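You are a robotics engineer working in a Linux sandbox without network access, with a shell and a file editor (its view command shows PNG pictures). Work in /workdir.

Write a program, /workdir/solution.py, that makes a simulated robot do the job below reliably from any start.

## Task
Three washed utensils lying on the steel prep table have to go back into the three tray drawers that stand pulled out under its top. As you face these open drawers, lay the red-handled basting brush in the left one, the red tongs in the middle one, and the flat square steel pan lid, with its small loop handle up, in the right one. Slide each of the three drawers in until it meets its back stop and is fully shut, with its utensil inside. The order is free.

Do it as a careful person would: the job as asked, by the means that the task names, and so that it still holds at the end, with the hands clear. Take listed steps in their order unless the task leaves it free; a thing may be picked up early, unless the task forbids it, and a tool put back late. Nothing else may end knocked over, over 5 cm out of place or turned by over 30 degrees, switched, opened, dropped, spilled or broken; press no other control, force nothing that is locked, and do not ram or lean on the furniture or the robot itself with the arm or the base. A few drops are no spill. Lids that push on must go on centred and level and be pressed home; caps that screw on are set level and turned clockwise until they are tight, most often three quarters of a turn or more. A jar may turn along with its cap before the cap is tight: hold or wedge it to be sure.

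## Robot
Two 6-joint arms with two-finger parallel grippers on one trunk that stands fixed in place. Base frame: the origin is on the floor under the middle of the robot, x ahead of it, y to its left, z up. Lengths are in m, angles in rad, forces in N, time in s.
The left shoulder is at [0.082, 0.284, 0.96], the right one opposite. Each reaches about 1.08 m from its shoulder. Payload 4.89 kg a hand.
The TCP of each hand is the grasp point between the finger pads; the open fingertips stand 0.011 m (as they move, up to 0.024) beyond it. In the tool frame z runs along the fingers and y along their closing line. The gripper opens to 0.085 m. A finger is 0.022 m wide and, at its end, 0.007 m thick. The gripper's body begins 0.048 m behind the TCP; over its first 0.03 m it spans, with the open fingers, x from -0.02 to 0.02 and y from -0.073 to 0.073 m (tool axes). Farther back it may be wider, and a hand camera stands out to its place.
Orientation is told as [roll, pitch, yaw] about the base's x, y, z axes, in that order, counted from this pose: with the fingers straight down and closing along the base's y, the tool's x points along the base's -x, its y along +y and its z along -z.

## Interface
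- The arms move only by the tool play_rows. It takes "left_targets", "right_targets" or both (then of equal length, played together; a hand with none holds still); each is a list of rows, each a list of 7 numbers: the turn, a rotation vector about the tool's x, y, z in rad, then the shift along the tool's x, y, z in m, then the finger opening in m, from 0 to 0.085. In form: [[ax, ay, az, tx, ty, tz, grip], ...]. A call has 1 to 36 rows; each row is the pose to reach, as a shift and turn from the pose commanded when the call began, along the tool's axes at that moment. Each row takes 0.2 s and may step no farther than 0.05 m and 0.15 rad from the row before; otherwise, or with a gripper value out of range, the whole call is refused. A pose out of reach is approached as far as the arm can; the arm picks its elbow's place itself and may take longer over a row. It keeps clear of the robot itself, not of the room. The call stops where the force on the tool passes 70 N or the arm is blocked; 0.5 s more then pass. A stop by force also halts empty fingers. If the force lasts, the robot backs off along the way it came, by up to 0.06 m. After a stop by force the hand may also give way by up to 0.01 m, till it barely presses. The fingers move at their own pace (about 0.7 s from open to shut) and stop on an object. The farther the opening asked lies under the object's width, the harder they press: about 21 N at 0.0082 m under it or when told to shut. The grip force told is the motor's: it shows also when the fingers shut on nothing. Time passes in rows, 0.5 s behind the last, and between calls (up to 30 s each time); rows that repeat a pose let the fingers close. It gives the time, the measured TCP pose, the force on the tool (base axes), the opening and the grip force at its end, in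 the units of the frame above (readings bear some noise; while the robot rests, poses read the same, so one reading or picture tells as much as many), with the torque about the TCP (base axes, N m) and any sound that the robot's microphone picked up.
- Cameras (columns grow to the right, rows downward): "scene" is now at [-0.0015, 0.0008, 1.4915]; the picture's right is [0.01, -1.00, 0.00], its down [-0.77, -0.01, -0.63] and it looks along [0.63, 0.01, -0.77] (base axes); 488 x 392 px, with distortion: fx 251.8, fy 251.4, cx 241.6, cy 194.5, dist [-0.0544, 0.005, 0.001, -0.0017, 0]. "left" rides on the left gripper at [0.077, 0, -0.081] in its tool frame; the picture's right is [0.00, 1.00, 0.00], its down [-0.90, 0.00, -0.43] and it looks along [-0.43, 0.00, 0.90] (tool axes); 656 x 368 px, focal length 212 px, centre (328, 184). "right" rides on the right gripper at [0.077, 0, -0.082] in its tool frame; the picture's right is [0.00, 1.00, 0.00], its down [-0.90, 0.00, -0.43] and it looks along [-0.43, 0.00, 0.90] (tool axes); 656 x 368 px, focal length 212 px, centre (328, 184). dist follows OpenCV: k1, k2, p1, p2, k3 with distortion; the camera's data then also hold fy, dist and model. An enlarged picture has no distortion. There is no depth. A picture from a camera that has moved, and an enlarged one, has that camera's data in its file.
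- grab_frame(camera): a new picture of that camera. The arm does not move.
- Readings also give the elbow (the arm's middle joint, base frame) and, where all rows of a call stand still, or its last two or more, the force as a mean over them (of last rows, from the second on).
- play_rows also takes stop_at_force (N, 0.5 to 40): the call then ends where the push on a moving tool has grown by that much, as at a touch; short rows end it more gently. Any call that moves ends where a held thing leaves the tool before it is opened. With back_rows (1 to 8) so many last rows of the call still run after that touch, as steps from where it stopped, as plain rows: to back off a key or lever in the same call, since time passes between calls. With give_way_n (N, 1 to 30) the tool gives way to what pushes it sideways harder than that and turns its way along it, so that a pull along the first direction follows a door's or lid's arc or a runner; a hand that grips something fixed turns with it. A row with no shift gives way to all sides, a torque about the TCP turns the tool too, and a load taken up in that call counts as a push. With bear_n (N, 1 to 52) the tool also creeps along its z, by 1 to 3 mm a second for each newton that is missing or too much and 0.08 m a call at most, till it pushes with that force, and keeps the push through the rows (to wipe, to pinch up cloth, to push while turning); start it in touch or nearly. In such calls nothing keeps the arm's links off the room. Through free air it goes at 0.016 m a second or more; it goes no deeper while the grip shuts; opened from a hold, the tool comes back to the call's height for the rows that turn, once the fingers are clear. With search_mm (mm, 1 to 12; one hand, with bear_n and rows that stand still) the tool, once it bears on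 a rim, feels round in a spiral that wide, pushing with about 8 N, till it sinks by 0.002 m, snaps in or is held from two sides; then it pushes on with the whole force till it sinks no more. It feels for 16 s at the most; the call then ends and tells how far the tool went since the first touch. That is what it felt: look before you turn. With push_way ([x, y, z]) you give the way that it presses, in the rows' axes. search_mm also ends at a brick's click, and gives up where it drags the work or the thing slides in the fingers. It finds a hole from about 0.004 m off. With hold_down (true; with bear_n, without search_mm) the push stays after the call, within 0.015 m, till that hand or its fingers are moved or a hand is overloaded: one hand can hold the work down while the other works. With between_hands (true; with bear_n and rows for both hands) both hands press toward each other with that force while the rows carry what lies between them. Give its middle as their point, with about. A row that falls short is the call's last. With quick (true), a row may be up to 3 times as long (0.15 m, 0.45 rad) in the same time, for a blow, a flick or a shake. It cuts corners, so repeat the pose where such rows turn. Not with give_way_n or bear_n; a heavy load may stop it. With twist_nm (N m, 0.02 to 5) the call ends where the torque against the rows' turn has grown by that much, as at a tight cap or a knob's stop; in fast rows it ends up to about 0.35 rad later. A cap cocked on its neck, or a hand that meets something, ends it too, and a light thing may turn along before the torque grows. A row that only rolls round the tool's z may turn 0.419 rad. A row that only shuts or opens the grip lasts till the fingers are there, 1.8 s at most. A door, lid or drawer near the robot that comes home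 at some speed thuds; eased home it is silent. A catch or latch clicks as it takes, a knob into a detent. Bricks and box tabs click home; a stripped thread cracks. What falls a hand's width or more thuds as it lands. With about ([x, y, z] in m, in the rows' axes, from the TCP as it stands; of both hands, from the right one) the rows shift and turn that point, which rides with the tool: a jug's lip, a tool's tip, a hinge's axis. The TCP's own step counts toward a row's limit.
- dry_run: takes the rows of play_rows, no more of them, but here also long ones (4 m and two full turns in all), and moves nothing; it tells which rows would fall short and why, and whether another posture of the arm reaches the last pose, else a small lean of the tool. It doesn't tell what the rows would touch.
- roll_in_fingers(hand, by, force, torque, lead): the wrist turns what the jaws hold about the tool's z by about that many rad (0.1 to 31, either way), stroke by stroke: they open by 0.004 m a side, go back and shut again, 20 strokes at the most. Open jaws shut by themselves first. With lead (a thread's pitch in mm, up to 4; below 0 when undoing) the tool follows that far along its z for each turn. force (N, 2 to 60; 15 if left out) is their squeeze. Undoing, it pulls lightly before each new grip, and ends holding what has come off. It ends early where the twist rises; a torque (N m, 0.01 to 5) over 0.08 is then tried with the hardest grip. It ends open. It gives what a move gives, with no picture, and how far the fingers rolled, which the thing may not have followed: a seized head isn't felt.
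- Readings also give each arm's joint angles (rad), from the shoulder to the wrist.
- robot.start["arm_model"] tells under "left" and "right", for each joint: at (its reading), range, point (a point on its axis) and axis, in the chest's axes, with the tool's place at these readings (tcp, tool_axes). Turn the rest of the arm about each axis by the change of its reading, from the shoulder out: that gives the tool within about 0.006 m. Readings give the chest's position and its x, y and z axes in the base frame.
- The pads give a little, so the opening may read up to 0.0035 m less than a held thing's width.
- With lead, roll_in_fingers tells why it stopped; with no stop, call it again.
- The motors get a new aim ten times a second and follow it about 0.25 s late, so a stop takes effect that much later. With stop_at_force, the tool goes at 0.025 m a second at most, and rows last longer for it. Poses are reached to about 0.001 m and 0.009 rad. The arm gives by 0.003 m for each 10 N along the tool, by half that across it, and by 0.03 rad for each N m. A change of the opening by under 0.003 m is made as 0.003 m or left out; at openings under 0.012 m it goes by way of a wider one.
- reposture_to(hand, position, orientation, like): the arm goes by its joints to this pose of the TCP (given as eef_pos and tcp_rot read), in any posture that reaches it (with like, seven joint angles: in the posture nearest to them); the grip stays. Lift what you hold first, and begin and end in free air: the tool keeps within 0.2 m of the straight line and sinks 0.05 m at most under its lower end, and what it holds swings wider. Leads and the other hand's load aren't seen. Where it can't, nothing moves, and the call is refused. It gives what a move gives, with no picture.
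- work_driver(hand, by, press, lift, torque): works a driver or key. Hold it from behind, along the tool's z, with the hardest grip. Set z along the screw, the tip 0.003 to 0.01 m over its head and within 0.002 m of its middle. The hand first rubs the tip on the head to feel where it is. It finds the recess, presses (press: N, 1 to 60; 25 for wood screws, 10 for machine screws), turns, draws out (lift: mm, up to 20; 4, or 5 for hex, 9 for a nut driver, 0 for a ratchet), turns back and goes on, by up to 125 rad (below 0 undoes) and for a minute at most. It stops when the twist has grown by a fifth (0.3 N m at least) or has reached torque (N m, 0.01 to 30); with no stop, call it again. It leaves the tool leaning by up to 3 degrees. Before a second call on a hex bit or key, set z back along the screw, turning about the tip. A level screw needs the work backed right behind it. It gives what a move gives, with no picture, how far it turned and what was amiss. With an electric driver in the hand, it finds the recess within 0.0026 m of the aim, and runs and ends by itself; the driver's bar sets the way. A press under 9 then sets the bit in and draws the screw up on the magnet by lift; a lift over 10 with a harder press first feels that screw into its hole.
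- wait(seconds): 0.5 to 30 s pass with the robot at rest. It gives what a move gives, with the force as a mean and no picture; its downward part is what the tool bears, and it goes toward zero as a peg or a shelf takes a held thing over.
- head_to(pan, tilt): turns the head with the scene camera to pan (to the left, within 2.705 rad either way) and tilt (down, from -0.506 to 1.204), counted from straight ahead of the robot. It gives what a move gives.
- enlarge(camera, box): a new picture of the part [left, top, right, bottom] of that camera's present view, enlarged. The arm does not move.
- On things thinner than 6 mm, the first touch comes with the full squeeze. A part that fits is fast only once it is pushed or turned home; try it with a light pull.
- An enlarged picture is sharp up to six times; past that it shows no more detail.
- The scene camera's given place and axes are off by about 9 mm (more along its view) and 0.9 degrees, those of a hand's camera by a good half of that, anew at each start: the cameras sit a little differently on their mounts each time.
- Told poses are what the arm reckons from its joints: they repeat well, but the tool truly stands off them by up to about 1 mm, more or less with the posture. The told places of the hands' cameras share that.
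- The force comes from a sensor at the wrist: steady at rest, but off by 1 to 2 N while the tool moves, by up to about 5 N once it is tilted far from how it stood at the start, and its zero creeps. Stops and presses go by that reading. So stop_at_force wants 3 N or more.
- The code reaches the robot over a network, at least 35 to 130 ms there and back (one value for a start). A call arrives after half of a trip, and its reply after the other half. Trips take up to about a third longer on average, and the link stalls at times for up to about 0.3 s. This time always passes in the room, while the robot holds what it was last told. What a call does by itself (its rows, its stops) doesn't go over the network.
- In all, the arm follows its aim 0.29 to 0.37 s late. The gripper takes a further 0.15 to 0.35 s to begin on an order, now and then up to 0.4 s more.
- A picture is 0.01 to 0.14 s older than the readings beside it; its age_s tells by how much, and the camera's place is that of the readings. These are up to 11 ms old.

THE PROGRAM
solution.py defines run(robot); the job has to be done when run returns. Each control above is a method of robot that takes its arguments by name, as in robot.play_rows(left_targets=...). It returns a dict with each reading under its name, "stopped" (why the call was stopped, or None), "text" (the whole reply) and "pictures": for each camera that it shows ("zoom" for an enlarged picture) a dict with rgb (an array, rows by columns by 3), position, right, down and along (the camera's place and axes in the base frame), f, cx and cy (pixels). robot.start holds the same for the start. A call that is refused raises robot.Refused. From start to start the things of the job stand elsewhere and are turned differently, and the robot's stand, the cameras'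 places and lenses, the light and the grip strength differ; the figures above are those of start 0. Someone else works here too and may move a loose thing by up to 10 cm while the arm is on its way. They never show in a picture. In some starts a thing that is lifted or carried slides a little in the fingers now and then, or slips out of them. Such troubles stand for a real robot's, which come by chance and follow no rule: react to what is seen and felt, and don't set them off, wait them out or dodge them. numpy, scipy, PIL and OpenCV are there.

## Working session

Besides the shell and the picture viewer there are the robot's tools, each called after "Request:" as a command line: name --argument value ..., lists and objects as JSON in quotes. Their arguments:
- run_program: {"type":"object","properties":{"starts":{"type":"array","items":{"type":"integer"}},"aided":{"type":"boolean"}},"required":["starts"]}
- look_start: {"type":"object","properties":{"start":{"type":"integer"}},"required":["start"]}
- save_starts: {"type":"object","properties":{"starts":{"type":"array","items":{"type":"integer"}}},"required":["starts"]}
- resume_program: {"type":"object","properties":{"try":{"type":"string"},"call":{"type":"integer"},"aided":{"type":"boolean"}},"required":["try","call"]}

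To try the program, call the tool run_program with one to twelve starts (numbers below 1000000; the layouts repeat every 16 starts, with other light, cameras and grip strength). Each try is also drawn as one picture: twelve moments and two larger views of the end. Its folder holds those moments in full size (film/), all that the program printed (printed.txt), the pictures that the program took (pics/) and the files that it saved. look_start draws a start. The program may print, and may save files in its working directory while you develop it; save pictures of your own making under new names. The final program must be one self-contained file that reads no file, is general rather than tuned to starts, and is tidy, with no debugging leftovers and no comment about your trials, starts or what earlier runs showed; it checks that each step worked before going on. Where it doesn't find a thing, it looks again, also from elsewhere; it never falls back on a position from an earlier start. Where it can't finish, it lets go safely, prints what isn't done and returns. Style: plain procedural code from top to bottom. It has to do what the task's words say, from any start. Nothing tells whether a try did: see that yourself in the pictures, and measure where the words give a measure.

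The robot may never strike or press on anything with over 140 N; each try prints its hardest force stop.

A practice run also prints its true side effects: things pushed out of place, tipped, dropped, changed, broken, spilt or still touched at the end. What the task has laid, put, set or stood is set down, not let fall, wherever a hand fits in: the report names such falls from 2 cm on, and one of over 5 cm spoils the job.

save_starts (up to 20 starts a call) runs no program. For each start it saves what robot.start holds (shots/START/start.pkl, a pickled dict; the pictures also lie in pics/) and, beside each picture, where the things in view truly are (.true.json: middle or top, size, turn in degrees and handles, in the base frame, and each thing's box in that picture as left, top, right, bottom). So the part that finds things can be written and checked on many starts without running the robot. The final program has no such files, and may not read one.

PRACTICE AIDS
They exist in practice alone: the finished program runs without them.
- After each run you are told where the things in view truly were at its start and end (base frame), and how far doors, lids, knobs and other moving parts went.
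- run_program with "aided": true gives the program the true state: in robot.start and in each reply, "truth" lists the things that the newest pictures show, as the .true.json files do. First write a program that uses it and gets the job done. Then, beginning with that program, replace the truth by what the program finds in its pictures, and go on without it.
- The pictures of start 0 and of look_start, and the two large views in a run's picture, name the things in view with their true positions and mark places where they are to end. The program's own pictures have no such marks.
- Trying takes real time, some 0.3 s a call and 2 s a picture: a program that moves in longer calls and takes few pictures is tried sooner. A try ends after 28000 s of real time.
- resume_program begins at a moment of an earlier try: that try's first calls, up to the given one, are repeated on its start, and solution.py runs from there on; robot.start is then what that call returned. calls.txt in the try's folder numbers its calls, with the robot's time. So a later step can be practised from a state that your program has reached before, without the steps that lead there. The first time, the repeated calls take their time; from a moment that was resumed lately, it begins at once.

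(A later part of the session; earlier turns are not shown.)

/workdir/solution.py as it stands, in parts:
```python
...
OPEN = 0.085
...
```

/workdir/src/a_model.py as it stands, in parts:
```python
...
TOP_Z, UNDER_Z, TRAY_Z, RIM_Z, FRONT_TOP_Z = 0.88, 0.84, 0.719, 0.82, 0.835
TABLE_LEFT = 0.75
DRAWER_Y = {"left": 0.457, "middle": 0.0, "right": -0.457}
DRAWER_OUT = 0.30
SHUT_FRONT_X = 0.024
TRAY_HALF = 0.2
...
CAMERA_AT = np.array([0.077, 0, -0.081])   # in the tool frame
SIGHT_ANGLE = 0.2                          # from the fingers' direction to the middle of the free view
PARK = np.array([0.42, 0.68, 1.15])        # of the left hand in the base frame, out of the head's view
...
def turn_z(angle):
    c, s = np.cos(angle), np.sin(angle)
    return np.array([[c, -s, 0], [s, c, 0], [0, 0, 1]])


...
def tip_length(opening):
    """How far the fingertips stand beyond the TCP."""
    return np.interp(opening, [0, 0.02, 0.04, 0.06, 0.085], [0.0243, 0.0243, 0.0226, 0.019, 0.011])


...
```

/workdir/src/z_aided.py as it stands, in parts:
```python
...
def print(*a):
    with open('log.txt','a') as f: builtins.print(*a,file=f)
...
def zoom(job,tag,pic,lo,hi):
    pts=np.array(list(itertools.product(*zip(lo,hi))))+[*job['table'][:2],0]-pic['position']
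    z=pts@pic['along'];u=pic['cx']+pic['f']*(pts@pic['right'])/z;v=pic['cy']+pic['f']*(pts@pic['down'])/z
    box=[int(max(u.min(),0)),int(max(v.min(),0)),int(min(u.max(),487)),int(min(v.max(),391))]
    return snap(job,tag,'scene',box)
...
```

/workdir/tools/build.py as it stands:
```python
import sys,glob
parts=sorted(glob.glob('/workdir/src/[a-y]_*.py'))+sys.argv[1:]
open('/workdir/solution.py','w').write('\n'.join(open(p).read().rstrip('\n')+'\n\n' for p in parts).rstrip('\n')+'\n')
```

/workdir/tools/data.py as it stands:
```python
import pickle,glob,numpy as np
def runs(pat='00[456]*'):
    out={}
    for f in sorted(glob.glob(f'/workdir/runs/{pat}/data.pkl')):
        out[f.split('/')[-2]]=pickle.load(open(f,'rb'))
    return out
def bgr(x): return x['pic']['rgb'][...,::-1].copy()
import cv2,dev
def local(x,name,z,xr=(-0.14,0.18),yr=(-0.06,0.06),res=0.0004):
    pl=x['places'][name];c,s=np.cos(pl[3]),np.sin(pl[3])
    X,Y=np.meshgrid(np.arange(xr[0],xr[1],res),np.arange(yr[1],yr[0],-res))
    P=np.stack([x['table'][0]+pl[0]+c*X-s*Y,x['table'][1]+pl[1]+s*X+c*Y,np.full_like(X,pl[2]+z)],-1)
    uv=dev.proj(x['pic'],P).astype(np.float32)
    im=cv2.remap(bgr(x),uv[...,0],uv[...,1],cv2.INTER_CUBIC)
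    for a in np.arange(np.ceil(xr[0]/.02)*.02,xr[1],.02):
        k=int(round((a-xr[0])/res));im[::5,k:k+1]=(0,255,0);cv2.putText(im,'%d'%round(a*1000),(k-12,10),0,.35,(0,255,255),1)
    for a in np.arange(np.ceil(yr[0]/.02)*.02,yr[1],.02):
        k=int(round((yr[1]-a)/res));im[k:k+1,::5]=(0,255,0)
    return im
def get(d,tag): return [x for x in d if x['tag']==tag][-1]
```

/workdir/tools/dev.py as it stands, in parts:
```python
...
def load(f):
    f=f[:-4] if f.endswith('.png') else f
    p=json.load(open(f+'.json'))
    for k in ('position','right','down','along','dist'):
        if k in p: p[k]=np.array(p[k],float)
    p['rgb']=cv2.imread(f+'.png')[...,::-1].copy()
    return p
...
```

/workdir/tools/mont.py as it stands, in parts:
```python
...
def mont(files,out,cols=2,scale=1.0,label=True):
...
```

View /workdir/views/m1.png

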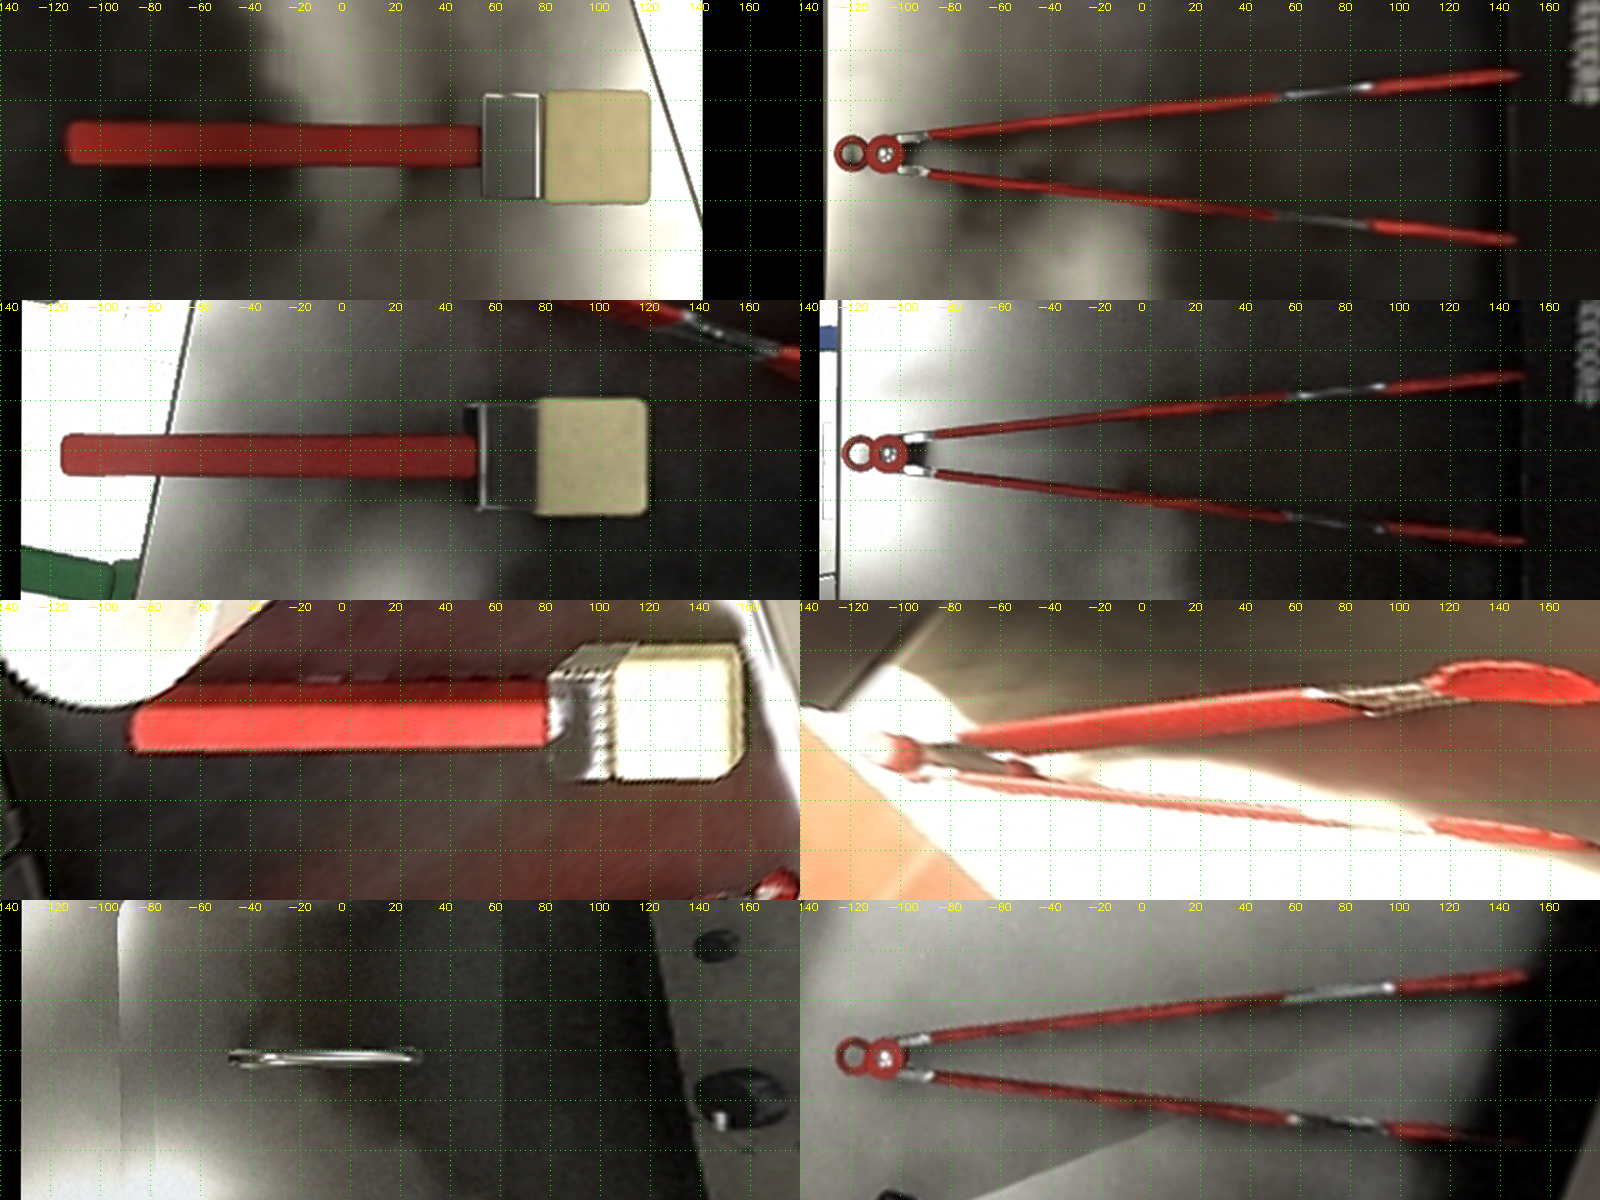

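View /workdir/views/m2.png

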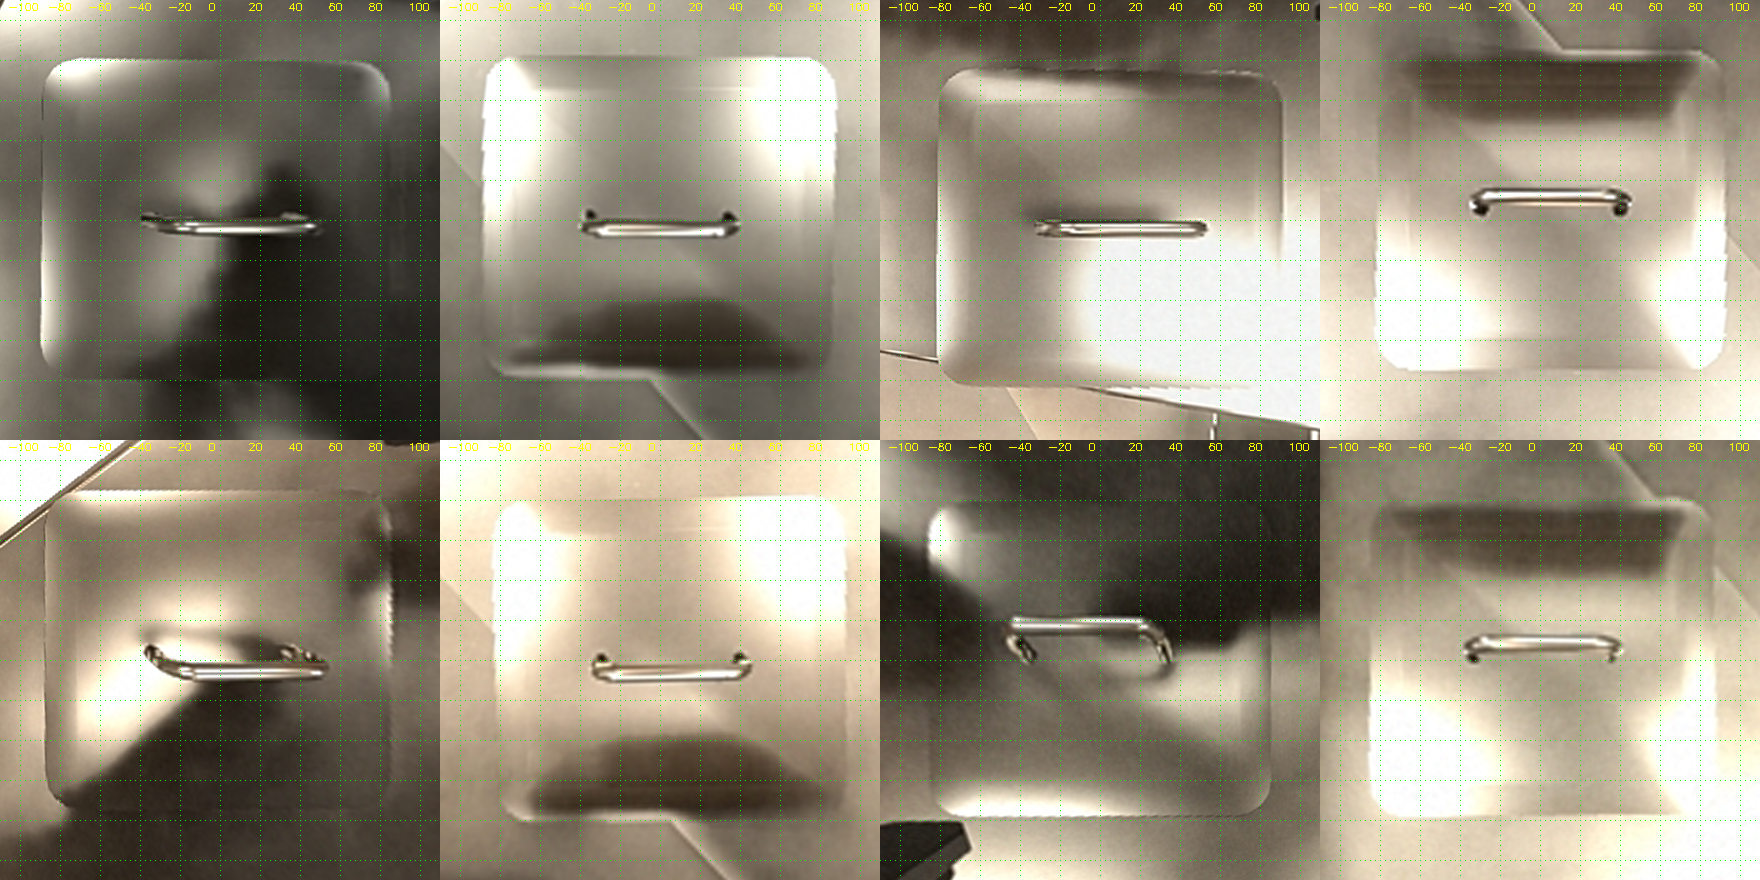

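```bash
cd /workdir
cat > src/d_see.py <<'E'
# ---------------------------------------------------------------- seeing
# A picture is redrawn as seen from straight above, and templates are matched on that chart.
# A template has colour marks [x, y, z, value] and line marks [x, y, z, direction].


def marks(start, end, count, value):
    return np.c_[np.linspace(start, end, count), np.full(count, value)]


def line(start, end, count):
    return marks(start, end, count, np.arctan2(end[1] - start[1], end[0] - start[0]))


def both_sides(*rows, lines=False):
    rows = np.vstack(rows)
    return np.vstack([rows, rows * [1, -1, 1, -1 if lines else 1]])


def drawer_lines(middle):
    front = SHUT_FRONT_X - DRAWER_OUT
    return both_sides(
        line([front, 0.02, FRONT_TOP_Z], [front, 0.2, FRONT_TOP_Z], 6),
        line([front + 0.012, 0.02, FRONT_TOP_Z], [front + 0.012, 0.2, FRONT_TOP_Z], 6),
        line([front - 0.036, 0.012, 0.76], [front - 0.036, 0.05, 0.76], 3),
        line([front + 0.03, TRAY_HALF, RIM_Z], [-0.03, TRAY_HALF, RIM_Z], 12), lines=True) + [0, middle, 0, 0]


TEMPLATES = {
    "table": dict(edge=[np.vstack([drawer_lines(y) for y in DRAWER_Y.values()] + [
        line([0, -0.9, TOP_Z], [0, TABLE_LEFT - 0.01, TOP_Z], 60),
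        line([0, -0.65, UNDER_Z], [0, TABLE_LEFT - 0.01, UNDER_Z], 30),
        line([0.01, TABLE_LEFT, TOP_Z], [0.2, TABLE_LEFT, TOP_Z], 12)])]),
    "brush": dict(
        red=both_sides(marks([-0.111, 0.004, 0.009], [0.047, 0.004, 0.009], 12, 1),
                       marks([-0.111, 0.024, 0.007], [0.04, 0.024, 0.007], 7, 0),
                       marks([-0.126, 0.003, 0.007], [-0.15, 0.003, 0.007], 3, 0),
                       marks([0.06, 0.004, 0.012], [0.115, 0.012, 0.012], 5, 0)),
        edge=[both_sides(line([0.058, 0.022, 0.012], [0.115, 0.023, 0.012], 6),
                         line([0.12, 0.004, 0.012], [0.12, 0.016, 0.012], 3),
                         line([0.077, 0.004, 0.014], [0.077, 0.016, 0.014], 3), lines=True)]),
    "tongs": dict(
        red=both_sides(marks([-0.082, 0.008, 0.016], [0.05, 0.0232, 0.016], 12, 1),
                       marks([0.099, 0.028, 0.016], [0.143, 0.0328, 0.016], 4, 1),
                       marks([-0.118, 0.005, 0.022], [-0.105, 0.005, 0.022], 2, 1),
                       marks([-0.12, 0.024, 0.015], [0.14, 0.053, 0.015], 9, 0),
                       marks([0.03, 0.002, 0.015], [0.14, 0.01, 0.015], 4, 0),
                       marks([0.066, 0.025, 0.016], [0.083, 0.027, 0.016], 3, 0),
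                       marks([0.163, 0.035, 0.016], [-0.14, 0.003, 0.016], 2, 0))),
    "lid": dict(
        rod=marks([-0.026, 0, 0.031], [0.026, 0, 0.031], 9, 0),
        edge=[both_sides(line([-0.07, 0.081, 0.002], [0.07, 0.081, 0.002], 12),
                         line([0.088, 0.005, 0.002], [0.088, 0.063, 0.002], 6),
                         line([-0.088, 0.005, 0.002], [-0.088, 0.063, 0.002], 6), lines=True)]),
}
E
cat > tools/tfeat.py <<'E'
from data import *;from mont import mont
import sys
def chart(x,z,xr,yr,res=0.001):
    p=x['pic'];K=np.array([[p['f'],0,p['cx']],[0,p.get('fy',p['f']),p['cy']],[0,0,1.]])
    rgb=p['rgb'] if 'dist' not in p else cv2.undistort(p['rgb'],K,p['dist'])
    A=np.array([p['right'],p['down'],p['along']]);c=p['position']-[*x['table'][:2],0]
    H=K@A@np.array([[res,0,xr[0]-c[0]],[0,res,yr[0]-c[1]],[0,0,z-c[2]]])
    return cv2.warpPerspective(rgb.astype(np.float32)/255,H,(int((xr[1]-xr[0])/res),int((yr[1]-yr[0])/res)),flags=cv2.INTER_LINEAR|cv2.WARP_INVERSE_MAP)
B=lambda a,s:cv2.GaussianBlur(a,(0,0),s)
R=runs();rows=[]
for k,t in [('006_start1','zoomR'),('006_start3','zoomR'),('006_start12','pre_lid'),('006_start11','pre_lid'),('006_start1','near_lid'),('006_start12','near_lid'),('006_start5','check_lid'),('005_start4','pre_lid')]:
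    x=get(R[k],t);pl=x['places']['lid']
    im=chart(x,pl[2]+0.015,(pl[0]-.12,pl[0]+.12),(pl[1]-.12,pl[1]+.12))
    g=np.log(im.mean(2)+0.15)
    h=B(g,0.9)
    gy,gx=np.gradient(h);G=gx+1j*gy
    G=G-(B(gx,2.5)+1j*B(gy,2.5))
    E=(np.abs(G)**2).astype(np.float32);eps=np.median(B(E,2))
    D=G*G
    v=(B(D.real.astype(np.float32),1)+1j*B(D.imag.astype(np.float32),1))/(B(E,3.5)+2*eps)
    rod=np.sqrt(B(E,2))
    print(k,t,np.sqrt(eps),rod[100:140,100:140].max())
    hsv=np.dstack([(np.angle(v)/np.pi*90+90),np.full(g.shape,255),np.clip(np.abs(v)*150,0,255)]).astype(np.uint8)
    rows.append(np.vstack([(im[...,::-1]*255).astype(np.uint8),cv2.cvtColor(hsv,cv2.COLOR_HSV2BGR),np.repeat(np.clip(rod*4000,0,255).astype(np.uint8)[...,None],3,2)]))
mont(rows,'../views/m1.png',8,1.0)
E
cd tools; python3 tfeat.py
```

```text
006_start1 zoomR 0.0042449306 0.117022626
006_start3 zoomR 0.0020281358 0.09115478
006_start12 pre_lid 0.0029017758 0.06638522
006_start11 pre_lid 0.0040262365 0.06383437
006_start1 near_lid 0.0089304885 0.18117592
006_start12 near_lid 0.0054320837 0.11353149
006_start5 check_lid 0.0029037902 0.15044905
005_start4 pre_lid 0.007147254 0.16598092
```

View /workdir/views/m1.png

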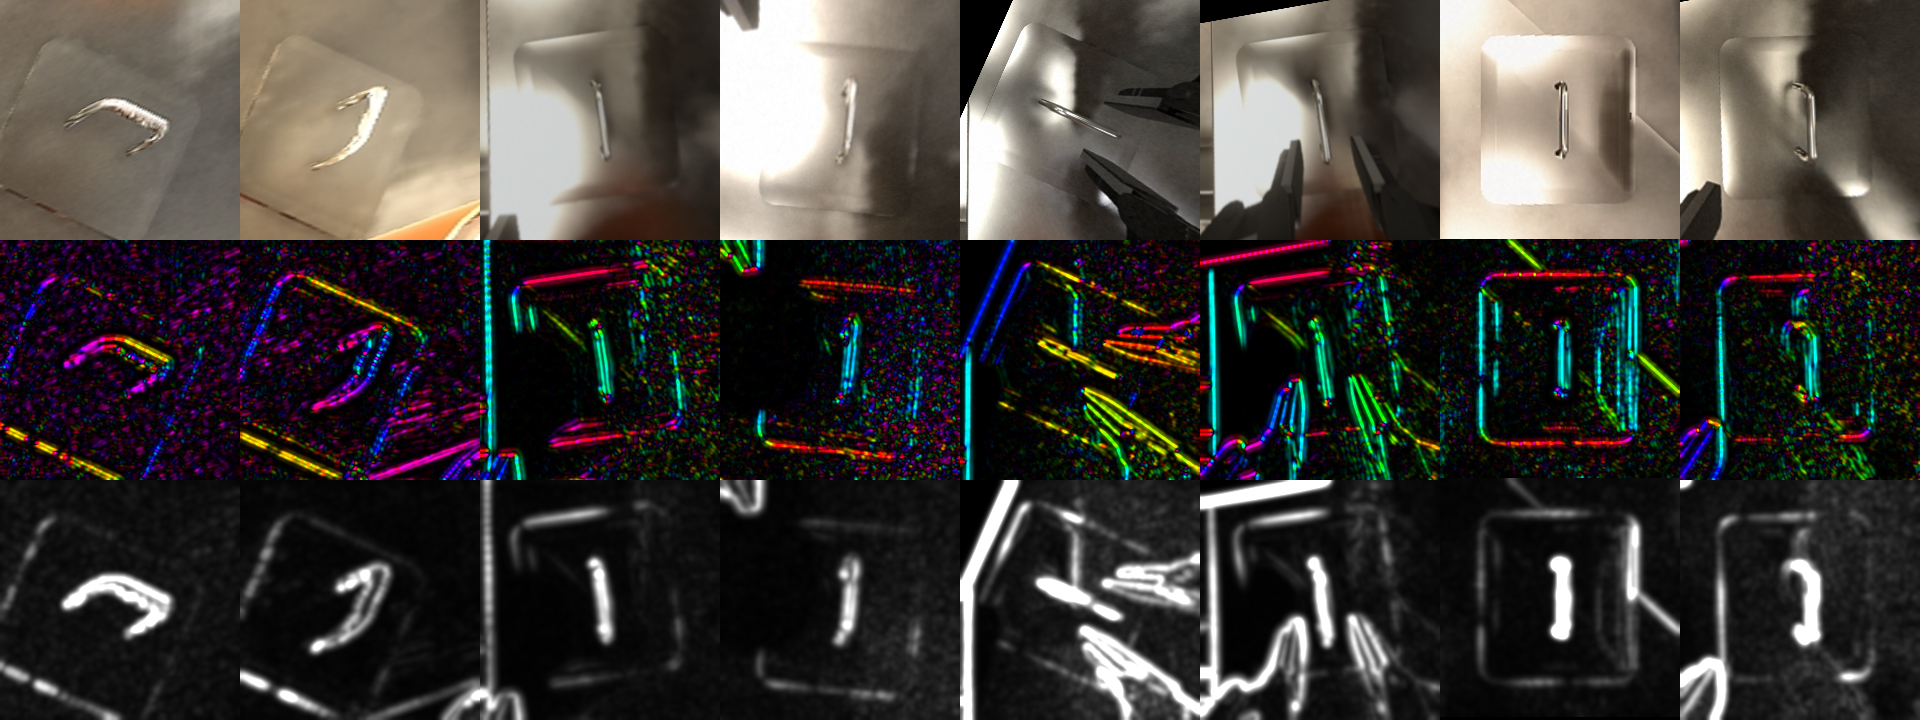

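```bash
cd /workdir; cat > src/d_see.py <<'E'
# ---------------------------------------------------------------- seeing
# A picture is redrawn as a chart, as if seen from straight above, and templates are matched on it.
# A template has shade marks [x, y, z, 1 or 0], which tell where a feature (redness or fine detail)
# is and where it is not, and edge marks [x, y, z, direction].


def marks(start, end, count, value):
    return np.c_[np.linspace(start, end, count), np.full(count, value)]


def edge(start, end, count):
    return marks(start, end, count, np.arctan2(end[1] - start[1], end[0] - start[0]))


def both_sides(*rows):
    return np.vstack([*rows, np.vstack(rows) * [1, -1, 1, 1]])


OPEN_FRONT_X = SHUT_FRONT_X - DRAWER_OUT
DRAWER_EDGES = both_sides(
    edge([OPEN_FRONT_X, 0.02, FRONT_TOP_Z], [OPEN_FRONT_X, 0.2, FRONT_TOP_Z], 6),
    edge([OPEN_FRONT_X + 0.012, 0.02, FRONT_TOP_Z], [OPEN_FRONT_X + 0.012, 0.2, FRONT_TOP_Z], 6),
    edge([OPEN_FRONT_X - 0.036, 0.012, 0.76], [OPEN_FRONT_X - 0.036, 0.05, 0.76], 3),
    edge([OPEN_FRONT_X + 0.03, TRAY_HALF, RIM_Z], [-0.03, TRAY_HALF, RIM_Z], 12))
TABLE_EDGES = np.vstack([DRAWER_EDGES + [0, y, 0, 0] for y in DRAWER_Y.values()] + [
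    edge([0, -0.9, TOP_Z], [0, TABLE_LEFT - 0.01, TOP_Z], 60),
    edge([0, -0.65, UNDER_Z], [0, TABLE_LEFT - 0.01, UNDER_Z], 30),
    edge([0.01, TABLE_LEFT, TOP_Z], [0.2, TABLE_LEFT, TOP_Z], 12)])

# The first shade mark is the one that is tried on every spot where the feature shows.
TEMPLATES = {
    "brush": dict(
        feature="red", turn=2 * np.pi, edge_weight=0.5,
        shades=both_sides(marks([-0.03, 0, 0.009], [-0.03, 0, 0.009], 1, 1),
                          marks([-0.111, 0.004, 0.009], [0.047, 0.004, 0.009], 12, 1),
                          marks([-0.111, 0.022, 0.007], [0.04, 0.022, 0.007], 7, 0),
                          marks([-0.126, 0.003, 0.007], [-0.15, 0.003, 0.007], 3, 0),
                          marks([0.06, 0.004, 0.012], [0.115, 0.012, 0.012], 5, 0)),
        edges=both_sides(edge([0.058, 0.022, 0.012], [0.115, 0.022, 0.012], 6),
                         edge([0.12, 0.004, 0.012], [0.12, 0.016, 0.012], 3),
                         edge([0.077, 0.004, 0.014], [0.077, 0.016, 0.014], 3))),
    "tongs": dict(
        feature="red", turn=2 * np.pi, edge_weight=0,
        shades=both_sides(marks([-0.03, 0.014, 0.016], [-0.03, 0.014, 0.016], 1, 1),
                          marks([-0.082, 0.008, 0.016], [0.05, 0.0232, 0.016], 12, 1),
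                          marks([0.099, 0.028, 0.016], [0.143, 0.0328, 0.016], 4, 1),
                          marks([-0.118, 0.005, 0.022], [-0.105, 0.005, 0.022], 2, 1),
                          marks([-0.12, 0.024, 0.015], [0.14, 0.053, 0.015], 9, 0),
                          marks([0.03, 0.002, 0.015], [0.14, 0.01, 0.015], 4, 0),
                          marks([0.066, 0.025, 0.016], [0.083, 0.027, 0.016], 3, 0),
                          marks([0.163, 0.035, 0.016], [-0.14, 0.003, 0.016], 2, 0)),
        edges=np.zeros((0, 4))),
    "lid": dict(
        feature="detail", turn=np.pi, edge_weight=1.0,
        shades=np.vstack([marks([0, 0, 0.031], [0.027, 0, 0.031], 5, 1),
                          marks([-0.007, 0, 0.031], [-0.027, 0, 0.031], 4, 1),
                          marks([-0.035, 0, 0.008], [-0.034, 0, 0.024], 3, 1),
                          marks([0.035, 0, 0.008], [0.034, 0, 0.024], 3, 1),
                          both_sides(marks([-0.06, 0.05, 0.004], [0.06, 0.05, 0.004], 5, 0),
                                     marks([-0.02, 0.014, 0.031], [0.02, 0.014, 0.031], 3, 0),
                                     marks([-0.058, 0.002, 0.02], [0.058, 0.002, 0.02], 2, 0),
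                                     marks([-0.07, 0.022, 0.004], [0.07, 0.022, 0.004], 2, 0))]),
        edges=both_sides(edge([-0.07, 0.081, 0.002], [0.07, 0.081, 0.002], 12),
                         edge([0.088, 0.005, 0.002], [0.088, 0.063, 0.002], 6),
                         edge([-0.088, 0.005, 0.002], [-0.088, 0.063, 0.002], 6))),
}


def blur(image, sigma):
    if np.iscomplexobj(image):
        return blur(image.real, sigma) + 1j * blur(image.imag, sigma)
    return cv2.GaussianBlur(np.ascontiguousarray(image, np.float32), (0, 0), sigma)


def free_of_fingers(picture, lens, opening):
    """1 where a hand camera's picture shows the room, 0 where it shows the hand."""
    free = np.ones(picture["rgb"].shape[:2], np.uint8)
    half, tip = opening / 2, tip_length(opening)
    for side in (1, -1):
        outline = [(half - 0.002, tip + 0.003), (half + 0.01, tip + 0.003), (half + 0.016, tip - 0.03),
                   (half + 0.03, tip - 0.04), (0.075, -0.06), (0.004, -0.06), (half - 0.002, tip - 0.04)]
        corners = np.array([[x, side * y, z] for x in (-0.013, 0.016) for y, z in outline])
        pixels = (corners - CAMERA_AT) @ CAMERA_AXES.T @ lens.T
        pixels = np.round(pixels[:, :2] / pixels[:, 2:]).astype(np.int32).reshape(2, -1, 2)
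        for part in ([0, 1, 2, 6], [2, 3, 4, 5, 6]):
            cv2.fillConvexPoly(free, cv2.convexHull(pixels[:, part].reshape(-1, 2)), 0)
    free[int(0.88 * len(free)):] = 0
    return free


def view_of(picture, frame, opening=None):
    """A picture without distortion, with its camera in the frame whose pose in the base frame is given."""
    lens = np.array([[picture["f"], 0, picture["cx"]], [0, picture.get("fy", picture["f"]), picture["cy"]], [0, 0, 1]])
    rgb = picture["rgb"].astype(np.float32) / 255
    if "dist" in picture:
        rgb = cv2.undistort(rgb, lens, np.asarray(picture["dist"], float))
    free = np.ones(rgb.shape[:2], np.uint8) if opening is None else free_of_fingers(picture, lens, opening)
    turn = Rotation.from_euler("ZXY", frame[3:]).as_matrix()
    axes = np.array([picture["right"], picture["down"], picture["along"]]) @ turn
    return dict(rgb=rgb, free=free, projection=lens @ axes, eye=(picture["position"] - frame[:3]) @ turn)


def chart_of(view, z, area, cell=0.001):
    """The features of a view on the level z, over the area (x0, x1, y0, y1)."""
    corner = np.array([area[0], area[2], z])
    size = (int((area[1] - area[0]) / cell), int((area[3] - area[2]) / cell))
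    mapping = view["projection"] @ np.c_[np.eye(3)[:, :2] * cell, corner - view["eye"]]
    flags = cv2.INTER_LINEAR | cv2.WARP_INVERSE_MAP
    rgb = cv2.warpPerspective(view["rgb"], mapping, size, flags=flags, borderMode=cv2.BORDER_REPLICATE)
    free = cv2.warpPerspective(view["free"], mapping, size, flags=flags)
    ahead = mapping[2, 0] * np.arange(size[0]) + mapping[2, 1] * np.arange(size[1])[:, None] + mapping[2, 2] > 0
    seen = cv2.erode(free * ahead, np.ones((5, 5), np.uint8), borderValue=0).astype(np.float32)
    red, green, blue = np.moveaxis(rgb, -1, 0)
    redness = (red - np.maximum(green, blue) - 0.7 * np.abs(green - blue)) / (red + 0.1)
    down, right = np.gradient(blur(np.log(rgb.mean(2) + 0.15), 0.9))
    slope = right + 1j * down
    slope = (slope - blur(slope, 2.5)) * seen
    energy = blur(np.abs(slope) ** 2, 2)
    grain = np.median(energy[seen > 0]) + 1e-6 if seen.any() else 1
    edges = -blur(slope ** 2, 1) / (blur(energy, 3) + 2 * grain)
    return dict(eye=view["eye"], corner=corner, cell=cell, seen=seen, edges=edges,
                red=blur(np.clip(redness, 0, 0.5), 1.5) / 0.5, detail=np.tanh(np.sqrt(energy) / 0.04))


def softened(chart, sigma):
    return dict(chart, red=blur(chart["red"], sigma), detail=blur(chart["detail"], sigma),
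                edges=blur(chart["edges"], sigma) * np.sqrt(1 + sigma))


def cells_under(chart, points, poses):
    """The chart's cells on which the points of a template show, for poses [x, y, z, yaw, roll, pitch]."""
    turns = Rotation.from_euler("ZXY", poses[:, 3:]).as_matrix()
    rays = points[:, :3] @ np.swapaxes(turns, 1, 2) + (poses[:, None, :3] - chart["eye"])
    spots = rays[..., :2] * ((chart["corner"][2] - chart["eye"][2]) / rays[..., 2:])
    cells = np.rint((spots + chart["eye"][:2] - chart["corner"][:2]) / chart["cell"]).astype(int)
    rows, columns = chart["seen"].shape
    return cells[..., 1].clip(0, rows - 1), cells[..., 0].clip(0, columns - 1)


def edge_match(chart, edges, poses):
    """How well the chart's edges lie along these; 0 for none, about 1 for all."""
    found = chart["edges"][cells_under(chart, edges, poses)]
    return np.tanh((found * np.exp(-2j * edges[:, 3]) * np.exp(-2j * poses[:, 3:4])).real).mean(1)


def match(chart, template, poses):
    """How well a template fits: the correlation of its shades, and its edges."""
    cells = cells_under(chart, template["shades"], poses)
    seen, found, wanted = chart["seen"][cells], chart[template["feature"]][cells], template["shades"][:, 3]
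    weight = seen / (seen.sum(1, keepdims=True) + 1e-6)
    found, wanted = (values - np.sum(weight * values, 1, keepdims=True) for values in (found, wanted))
    spread = np.sqrt((np.sum(weight * found ** 2, 1) + 0.01) * (np.sum(weight * wanted ** 2, 1) + 0.01))
    score = np.sum(weight * found * wanted, 1) / spread * np.sqrt(seen.mean(1))
    if template["edge_weight"]:
        score += template["edge_weight"] * edge_match(chart, template["edges"], poses)
    return score


def climb(score, pose, steps, halvings):
    """Betters a pose by steps in all directions, which get shorter; gives it and its score."""
    moves = np.array(list(itertools.product(*[(0, -step, step) if step else (0,) for step in steps])))
    for _ in range(halvings + 1):
        for _ in range(8):
            scores = score(pose + moves)
            best = np.argmax(scores)
            pose = pose + moves[best]
            if best == 0:
                break
        moves = moves / 2
    return pose, scores[best]


def distinct_best(poses, scores, count, apart):
    """The best poses that differ from each other by more than `apart` in some coordinate."""
    poses, chosen = poses[np.argsort(-scores)[:3000]], []
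    while len(poses) and len(chosen) < count:
        chosen.append(poses[0])
        poses = poses[np.any(np.abs(poses - poses[0]) > apart, 1)]
    return chosen


def search(chart, name, support, allowed):
    """The best pose of a thing that lies flat at this height, and its score."""
    template, soft = TEMPLATES[name], softened(chart, 2.5)
    feature = soft[template["feature"]]
    rows, columns = np.nonzero(((feature - blur(feature, 12)) * chart["seen"])[::5, ::5] > 0.07)
    spots = np.c_[columns * 5 * chart["cell"], rows * 5 * chart["cell"], 0 * rows] + chart["corner"]
    first = template["shades"][0, :3]
    rays = spots - chart["eye"]
    spots = chart["eye"] + rays * (support + first[2] - chart["eye"][2]) / rays[:, 2:]
    poses = np.vstack([np.c_[spots - turn_z(yaw) @ first, np.tile([yaw, 0, 0], (len(spots), 1))]
                       for yaw in np.arange(0, template["turn"], np.radians(6))])
    poses = poses[allowed(poses)]
    if not len(poses):
        return None, 0
    rough = dict(template, edge_weight=0)
    scores = np.concatenate([match(soft, rough, part) for part in np.array_split(poses, len(poses) // 20000 + 1)])
    fits = []
    for pose in distinct_best(poses, scores, 20, [0.012, 0.012, 1, 0.2, 1, 1]):
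        pose = climb(lambda p: match(soft, template, p), pose, [0.004, 0.004, 0, 0.06, 0, 0], 1)[0]
        fits.append(climb(lambda p: match(chart, template, p), pose, [0.002, 0.002, 0, 0.02, 0, 0], 2))
    return max(fits, key=lambda fit: fit[1])
E
python3 - <<'E'
import re
s=open('src/a_model.py').read()
s=s.replace('''SIGHT_ANGLE = 0.2 ''','''CAMERA_AXES = np.array([[0, 1, 0], [-0.903, 0, -0.43], [-0.43, 0, 0.903]])   # right, down, along
SIGHT_ANGLE = 0.2 ''')
open('src/a_model.py','w').write(s)
E
python3 tools/build.py; cd tools; python3 - <<'E'
import sys;sys.path.insert(0,'..')
from data import *;from mont import mont
import solution as S
R=runs();ims=[]
for t in ('pre_brush','near_brush','lift_brush','near_tongs','near_lid','lift_lid'):
    x=get(R['006_start13'],t);v=S.view_of(x['pic'],np.zeros(6),x['grip'])
    im=(255*(bgr(x)/255.)**0.5).astype(np.uint8);e=cv2.Canny(v['free']*255,50,100)>0;im[e]=(0,255,0);ims.append(im)
mont(ims,'../views/m1.png',3,1.0)
E
```

```text
(no output)
```

View /workdir/views/m1.png

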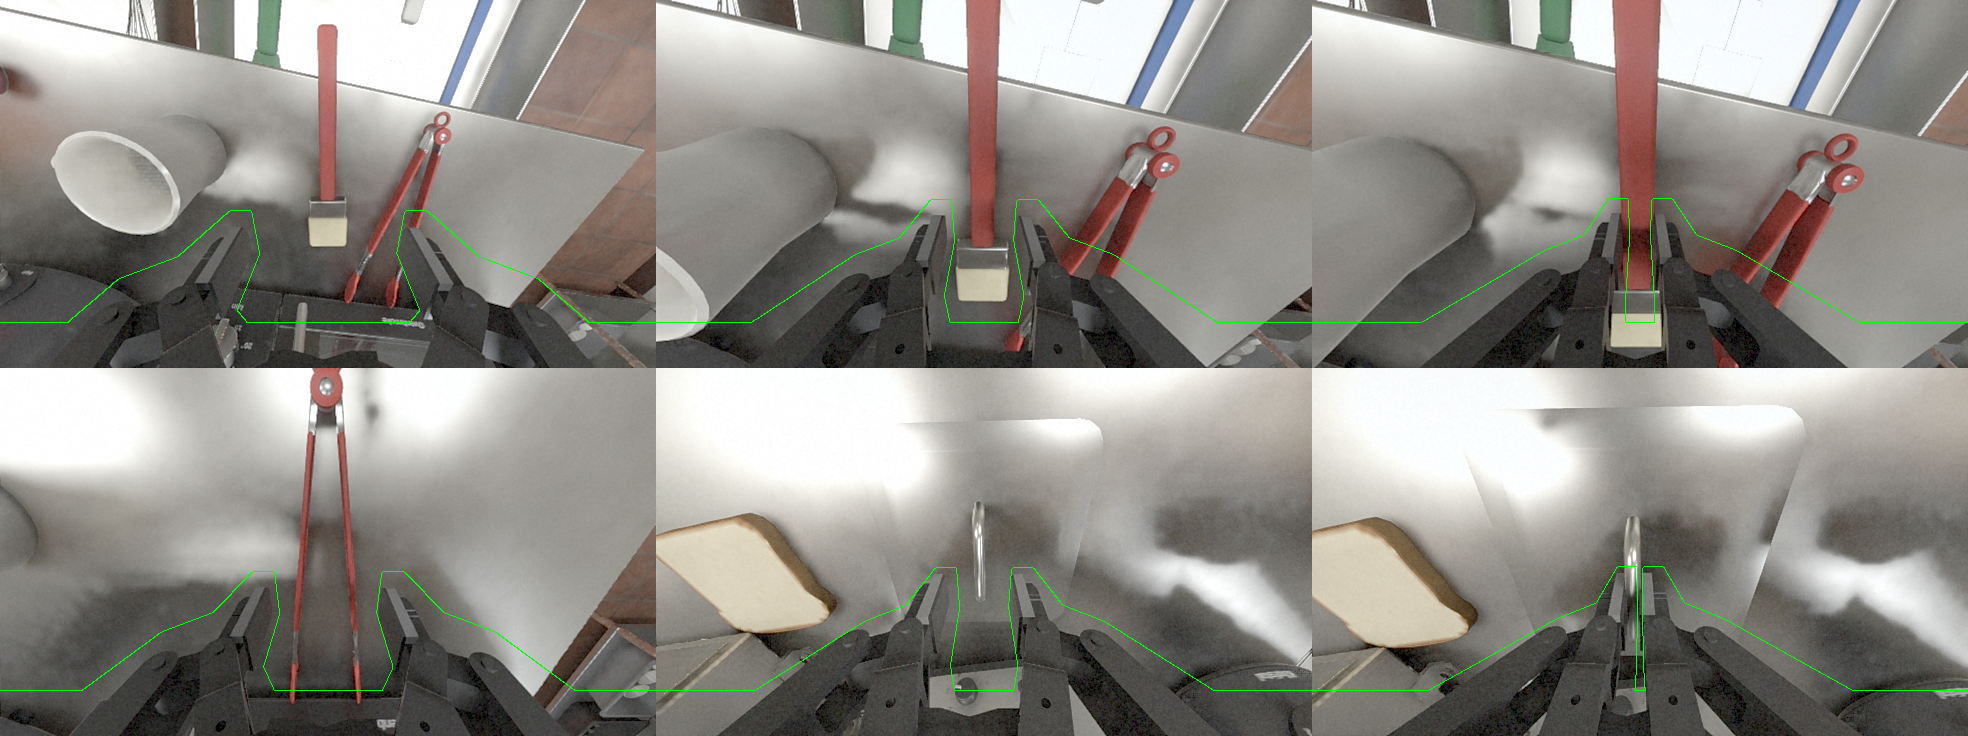

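```bash
cd /workdir; cat >> src/d_see.py <<'E'


# ---------------------------------------------------------------- finding the table


def table_in_head_picture(picture):
    """The table's pose as the head's camera has it, with all six coordinates free; and its score."""
    chart = chart_of(view_of(picture, np.zeros(6)), UNDER_Z, (0.2, 1.5, -1.4, 1.3), 0.003)
    pivot = np.array([-0.12, 0, UNDER_Z])
    edges, soft = TABLE_EDGES - [*pivot, 0], softened(chart, 2.5)
    poses = np.array(list(itertools.product(
        np.arange(0.4, 1.05, 0.01), np.arange(-0.45, 0.45, 0.015), [UNDER_Z], np.arange(-0.24, 0.25, 0.02), [0], [0])))
    scores = np.concatenate([edge_match(soft, edges[::2], part) for part in np.array_split(poses, 10)])
    fits = []
    for pose in distinct_best(poses, scores, 6, [0.015, 0.03, 1, 0.05, 1, 1]):
        def score(level):
            return lambda p: edge_match(level, edges, p) - 0.004 * np.sum(((p - pose)[:, [2, 4, 5]] / 0.016) ** 2, 1)
        better = climb(score(softened(chart, 1)), pose, [0.006, 0.006, 0.006, 0.008, 0.012, 0.008], 0)[0]
        fits.append(climb(score(chart), better, [0.003, 0.003, 0.003, 0.004, 0.006, 0.004], 1))
    pose, quality = max(fits, key=lambda fit: fit[1])
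    pose[:3] -= Rotation.from_euler("ZXY", pose[3:]).apply(pivot)
    return pose, quality


def table_in_hand_pictures(pictures, guess):
    """The table's x, y and yaw from the hands' pictures of the drawers, and the score."""
    area = (guess[0] - 0.45, guess[0] + 0.3, guess[1] - 1.0, guess[1] + 0.9)
    charts = [chart_of(view_of(picture, np.zeros(6), OPEN), UNDER_Z, area, 0.0015) for picture in pictures]

    def score(levels):
        return lambda poses: sum(edge_match(chart, TABLE_EDGES, poses) for chart in levels)

    shifts = np.arange(-0.06, 0.061, 0.004)
    poses = np.array(list(itertools.product(shifts, shifts, [0], np.arange(-0.04, 0.041, 0.008), [0], [0])))
    poses += [guess[0], guess[1], 0, guess[2], 0, 0]
    pose = poses[np.argmax(score([softened(chart, 2.5) for chart in charts])(poses))]
    pose, quality = climb(score([softened(chart, 1.5) for chart in charts]), pose, [0.002, 0.002, 0, 0.004, 0, 0], 2)
    return pose[[0, 1, 3]], quality
E
python3 tools/build.py; cat > tools/ttable.py <<'E'
import sys,time;sys.path.insert(0,'/workdir')
from data import *
import solution as S
np.set_printoptions(precision=1,suppress=True,linewidth=200)
R=runs(sys.argv[1] if len(sys.argv)>1 else '00[456]*');F={}
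for k,d in R.items():
    t0=time.time();f,q=S.table_in_head_picture(d[0]['pic']);t1=time.time()
    g=f[:3]+S.Rotation.from_euler('ZXY',f[3:]).apply([0,0,S.UNDER_Z])
    tb,q2=S.table_in_hand_pictures([x['pic'] for x in d if x['tag']=='survey'],[g[0],g[1],f[3]])
    T=d[0]['table'];F[k]=(f,tb)
    print('%-12s'%k,'head',(g-[T[0],T[1],.84])*1000,np.degrees(f[3:]),'%.2f %.1fs'%(q,t1-t0),'hands',(tb-T)*[1000,1000,57.3],'%.2f %.1fs'%(q2,time.time()-t1))
pickle.dump(F,open('/workdir/views/frames.pkl','wb'))
E
cd tools; python3 ttable.py
```

```text
004_start0   head [-9.5  8.7 17.7] [ 0.8  0.7 -0.6] 0.73 1.5s hands [-0.5 -1.3  0.1] 0.85 0.6s
005_start14  head [-1.  11.8  4.5] [-0.1  0.2  0. ] 0.73 1.3s hands [  3.5 -11.2   0.3] 0.85 0.5s
005_start15  head [ 8.  -4.3 13.7] [ 0.8  0.5 -0.8] 0.74 1.3s hands [ 2.5  5.2 -0.2] 0.88 0.6s
005_start2   head [ 2.5 16.5 -9. ] [0.5 0.9 0. ] 0.71 1.5s hands [-5.5  0.5  0.3] 0.88 0.4s
005_start4   head [11.5 -7.   1. ] [ 0.2  0.7 -0.5] 0.73 1.3s hands [ 3.5 -4.5 -0. ] 0.92 0.5s
005_start7   head [-16.5   8.3  -8.5] [-0.1  0.9  0.5] 0.70 1.4s hands [-2.5  6.3  0.3] 0.97 0.6s
005_start8   head [ 9.  -9.8  6.5] [ 1.  -0.2 -0.2] 0.75 1.5s hands [  6.5 -12.8   0.1] 0.95 0.5s
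006_start1   head [-15.5   5.9  -2.8] [ 1.6  0.2 -0.1] 0.75 1.2s hands [-5.5 -4.6 -0.3] 0.93 0.5s
006_start10  head [ -9.5   4.2 -10.2] [0.8 0.5 0.6] 0.74 1.3s hands [-0.   1.7  0.1] 0.96 0.5s
006_start11  head [  5.  -10.5  12.2] [-0.7  0.7 -0.8] 0.71 1.3s hands [ 1.5  3.5 -0. ] 0.91 0.5s
006_start12  head [-4.5 21.4  4.7] [ 0.7  0.3 -0.1] 0.76 1.3s hands [-4.   5.9  0.1] 0.95 0.6s
006_start13  head [-13.   12.6   6.5] [ 1.5  0.2 -0.2] 0.75 1.4s hands [-2.5 -3.4 -0.2] 0.96 0.6s
006_start3   head [-4.  -0.6 -4.7] [0.9 0.9 0.1] 0.70 1.5s hands [-2.  -3.6  0.2] 0.99 0.5s
006_start5   head [ 1.5 10.5 14.2] [-0.   0.  -0.3] 0.75 1.4s hands [ 3.  -6.5 -0.1] 0.88 0.4s
006_start6   head [-12.5  -7.1  -5.2] [0.7 0.7 0.3] 0.70 1.4s hands [-2.  -3.1 -0. ] 0.93 0.5s
006_start9   head [-11.5  -3.3   5.9] [-0.1  0.9 -0.7] 0.74 1.3s hands [-3.5 -3.3  0.2] 0.93 0.6s
```

```bash
cd /workdir/tools; cat > tmount.py <<'E'
import sys,time;sys.path.insert(0,'/workdir')
from data import *
import solution as S
from solution import *
np.set_printoptions(precision=1,suppress=True,linewidth=200)
R=runs();F=pickle.load(open('/workdir/views/frames.pkl','rb'));A=[]
for k,d in R.items():
    T=d[0]['table'];g=F[k][1];out='%-12s'%k
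    for x in [x for x in d if x['tag']=='survey']:
        ch=chart_of(view_of(x['pic'],np.zeros(6),OPEN),UNDER_Z,(g[0]-.45,g[0]+.3,g[1]-1,g[1]+.9),0.0015)
        piv=np.array([-0.14,DRAWER_Y[x['cam']]*0.8,0.83]);E=TABLE_EDGES-[*piv,0]
        pose=np.r_[piv+[g[0],g[1],0],g[2],0,0]
        for sg,st,h in ((3,1,0),(1.2,0.5,2)):
            lv=softened(ch,sg)
            pose,q=climb(lambda p:edge_match(lv,E,p),pose,np.array([.003,.003,.003,.006,.008,.012])*st,h)
        Rm=Rotation.from_euler('ZXY',pose[3:]).as_matrix()
        e=(x['pic']['position']-pose[:3])@Rm+piv
        dl=(e+[T[0],T[1],0]-x['pic']['position'])*1000
        A.append(np.r_[dl,np.degrees(pose[3:])])
        out+=' | %s %s q%.2f'%(dl,np.degrees(pose[3:]),q)
    print(out)
A=np.array(A);np.set_printoptions(precision=2)
for h in (0,1): print(A[h::2].mean(0),A[h::2].std(0))
E
python3 tmount.py
```

```text
004_start0   | [34.7  7.3 -1.9] [-0.1  0.9 -3.8] q0.49 | [-9.5  7.1  2.1] [-0.9 -0.1  1.2] q0.53
005_start14  | [27.8 15.5 24.2] [-0.3 -0.6 -4.1] q0.48 | [-6.2  6.9  0.2] [-0.1  0.   0.1] q0.51
005_start15  | [15.6 -3.3  4.6] [ 0.5  0.6 -2.4] q0.51 | [-11.    0.    9.9] [-0.5  0.   1.1] q0.52
005_start2   | [36.4  2.9  4.7] [-0.   0.  -3.4] q0.49 | [ 6.3  0.1 -6.3] [-0.1  0.  -0.3] q0.50
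005_start4   | [ 24.5 -14.4  -2. ] [-0.2  0.1 -3.4] q0.50 | [-4.3  4.1  6.5] [0.1 0.2 0.1] q0.53
005_start7   | [27.9 -0.2  3.2] [ 0.2  0.9 -2.9] q0.52 | [-6.2 -3.1 -0.5] [0.3 0.2 0.8] q0.50
005_start8   | [25.1  3.9  2.3] [ 0.2  0.3 -3.8] q0.50 | [-15.1   4.4   1.2] [-0.4 -0.5  1.1] q0.53
006_start1   | [36.9  3.6  9.5] [-0.2  0.4 -4.6] q0.51 | [3.1 0.9 4.4] [0.3 0.1 0.4] q0.51
006_start10  | [29.6  0.   3.8] [ 0.4  0.7 -3.6] q0.52 | [-1.4 -1.3  0.4] [-0.5 -0.5  0.3] q0.52
006_start11  | [30.  -4.5  1.6] [ 0.8  0.2 -3.9] q0.52 | [-1.6 -3.1 -0. ] [-0.5  0.1  0.3] q0.52
006_start12  | [30.3 -1.8  0.9] [ 0.6  0.7 -3.1] q0.52 | [-2.1  0.9  3. ] [-0.7 -0.1  0.7] q0.53
006_start13  | [23.3  4.5  4.7] [-0.1  0.3 -3. ] q0.50 | [-5.4  8.4 -2.2] [0.5 0.4 1.1] q0.50
006_start3   | [26.1  6.7  0.7] [ 0.4  0.6 -2.8] q0.50 | [ 1.7 -1.9  1. ] [-0.1 -0.6 -0.1] q0.53
006_start5   | [27.8  5.6 -8.4] [ 0.6  0.4 -3.4] q0.49 | [-0.5 -0.4  3.2] [-0.2 -0.3 -0.3] q0.52
006_start6   | [33.  -3.6 -1.8] [-0.   0.1 -4. ] q0.49 | [ 3.9  1.6 -1.2] [-0.2 -0.1  0. ] q0.50
006_start9   | [36.9  4.2 14.5] [ 0.6  0.2 -4. ] q0.49 | [-2.1  7.9 -1.6] [0.2 0.3 0.4] q0.50
[29.12  1.64  3.79  0.21  0.35 -3.5 ] [5.54 6.41 7.25 0.34 0.36 0.55]
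[-3.15  2.03  1.25 -0.19 -0.06  0.44] [5.51 3.79 3.62 0.38 0.28 0.5 ]
```

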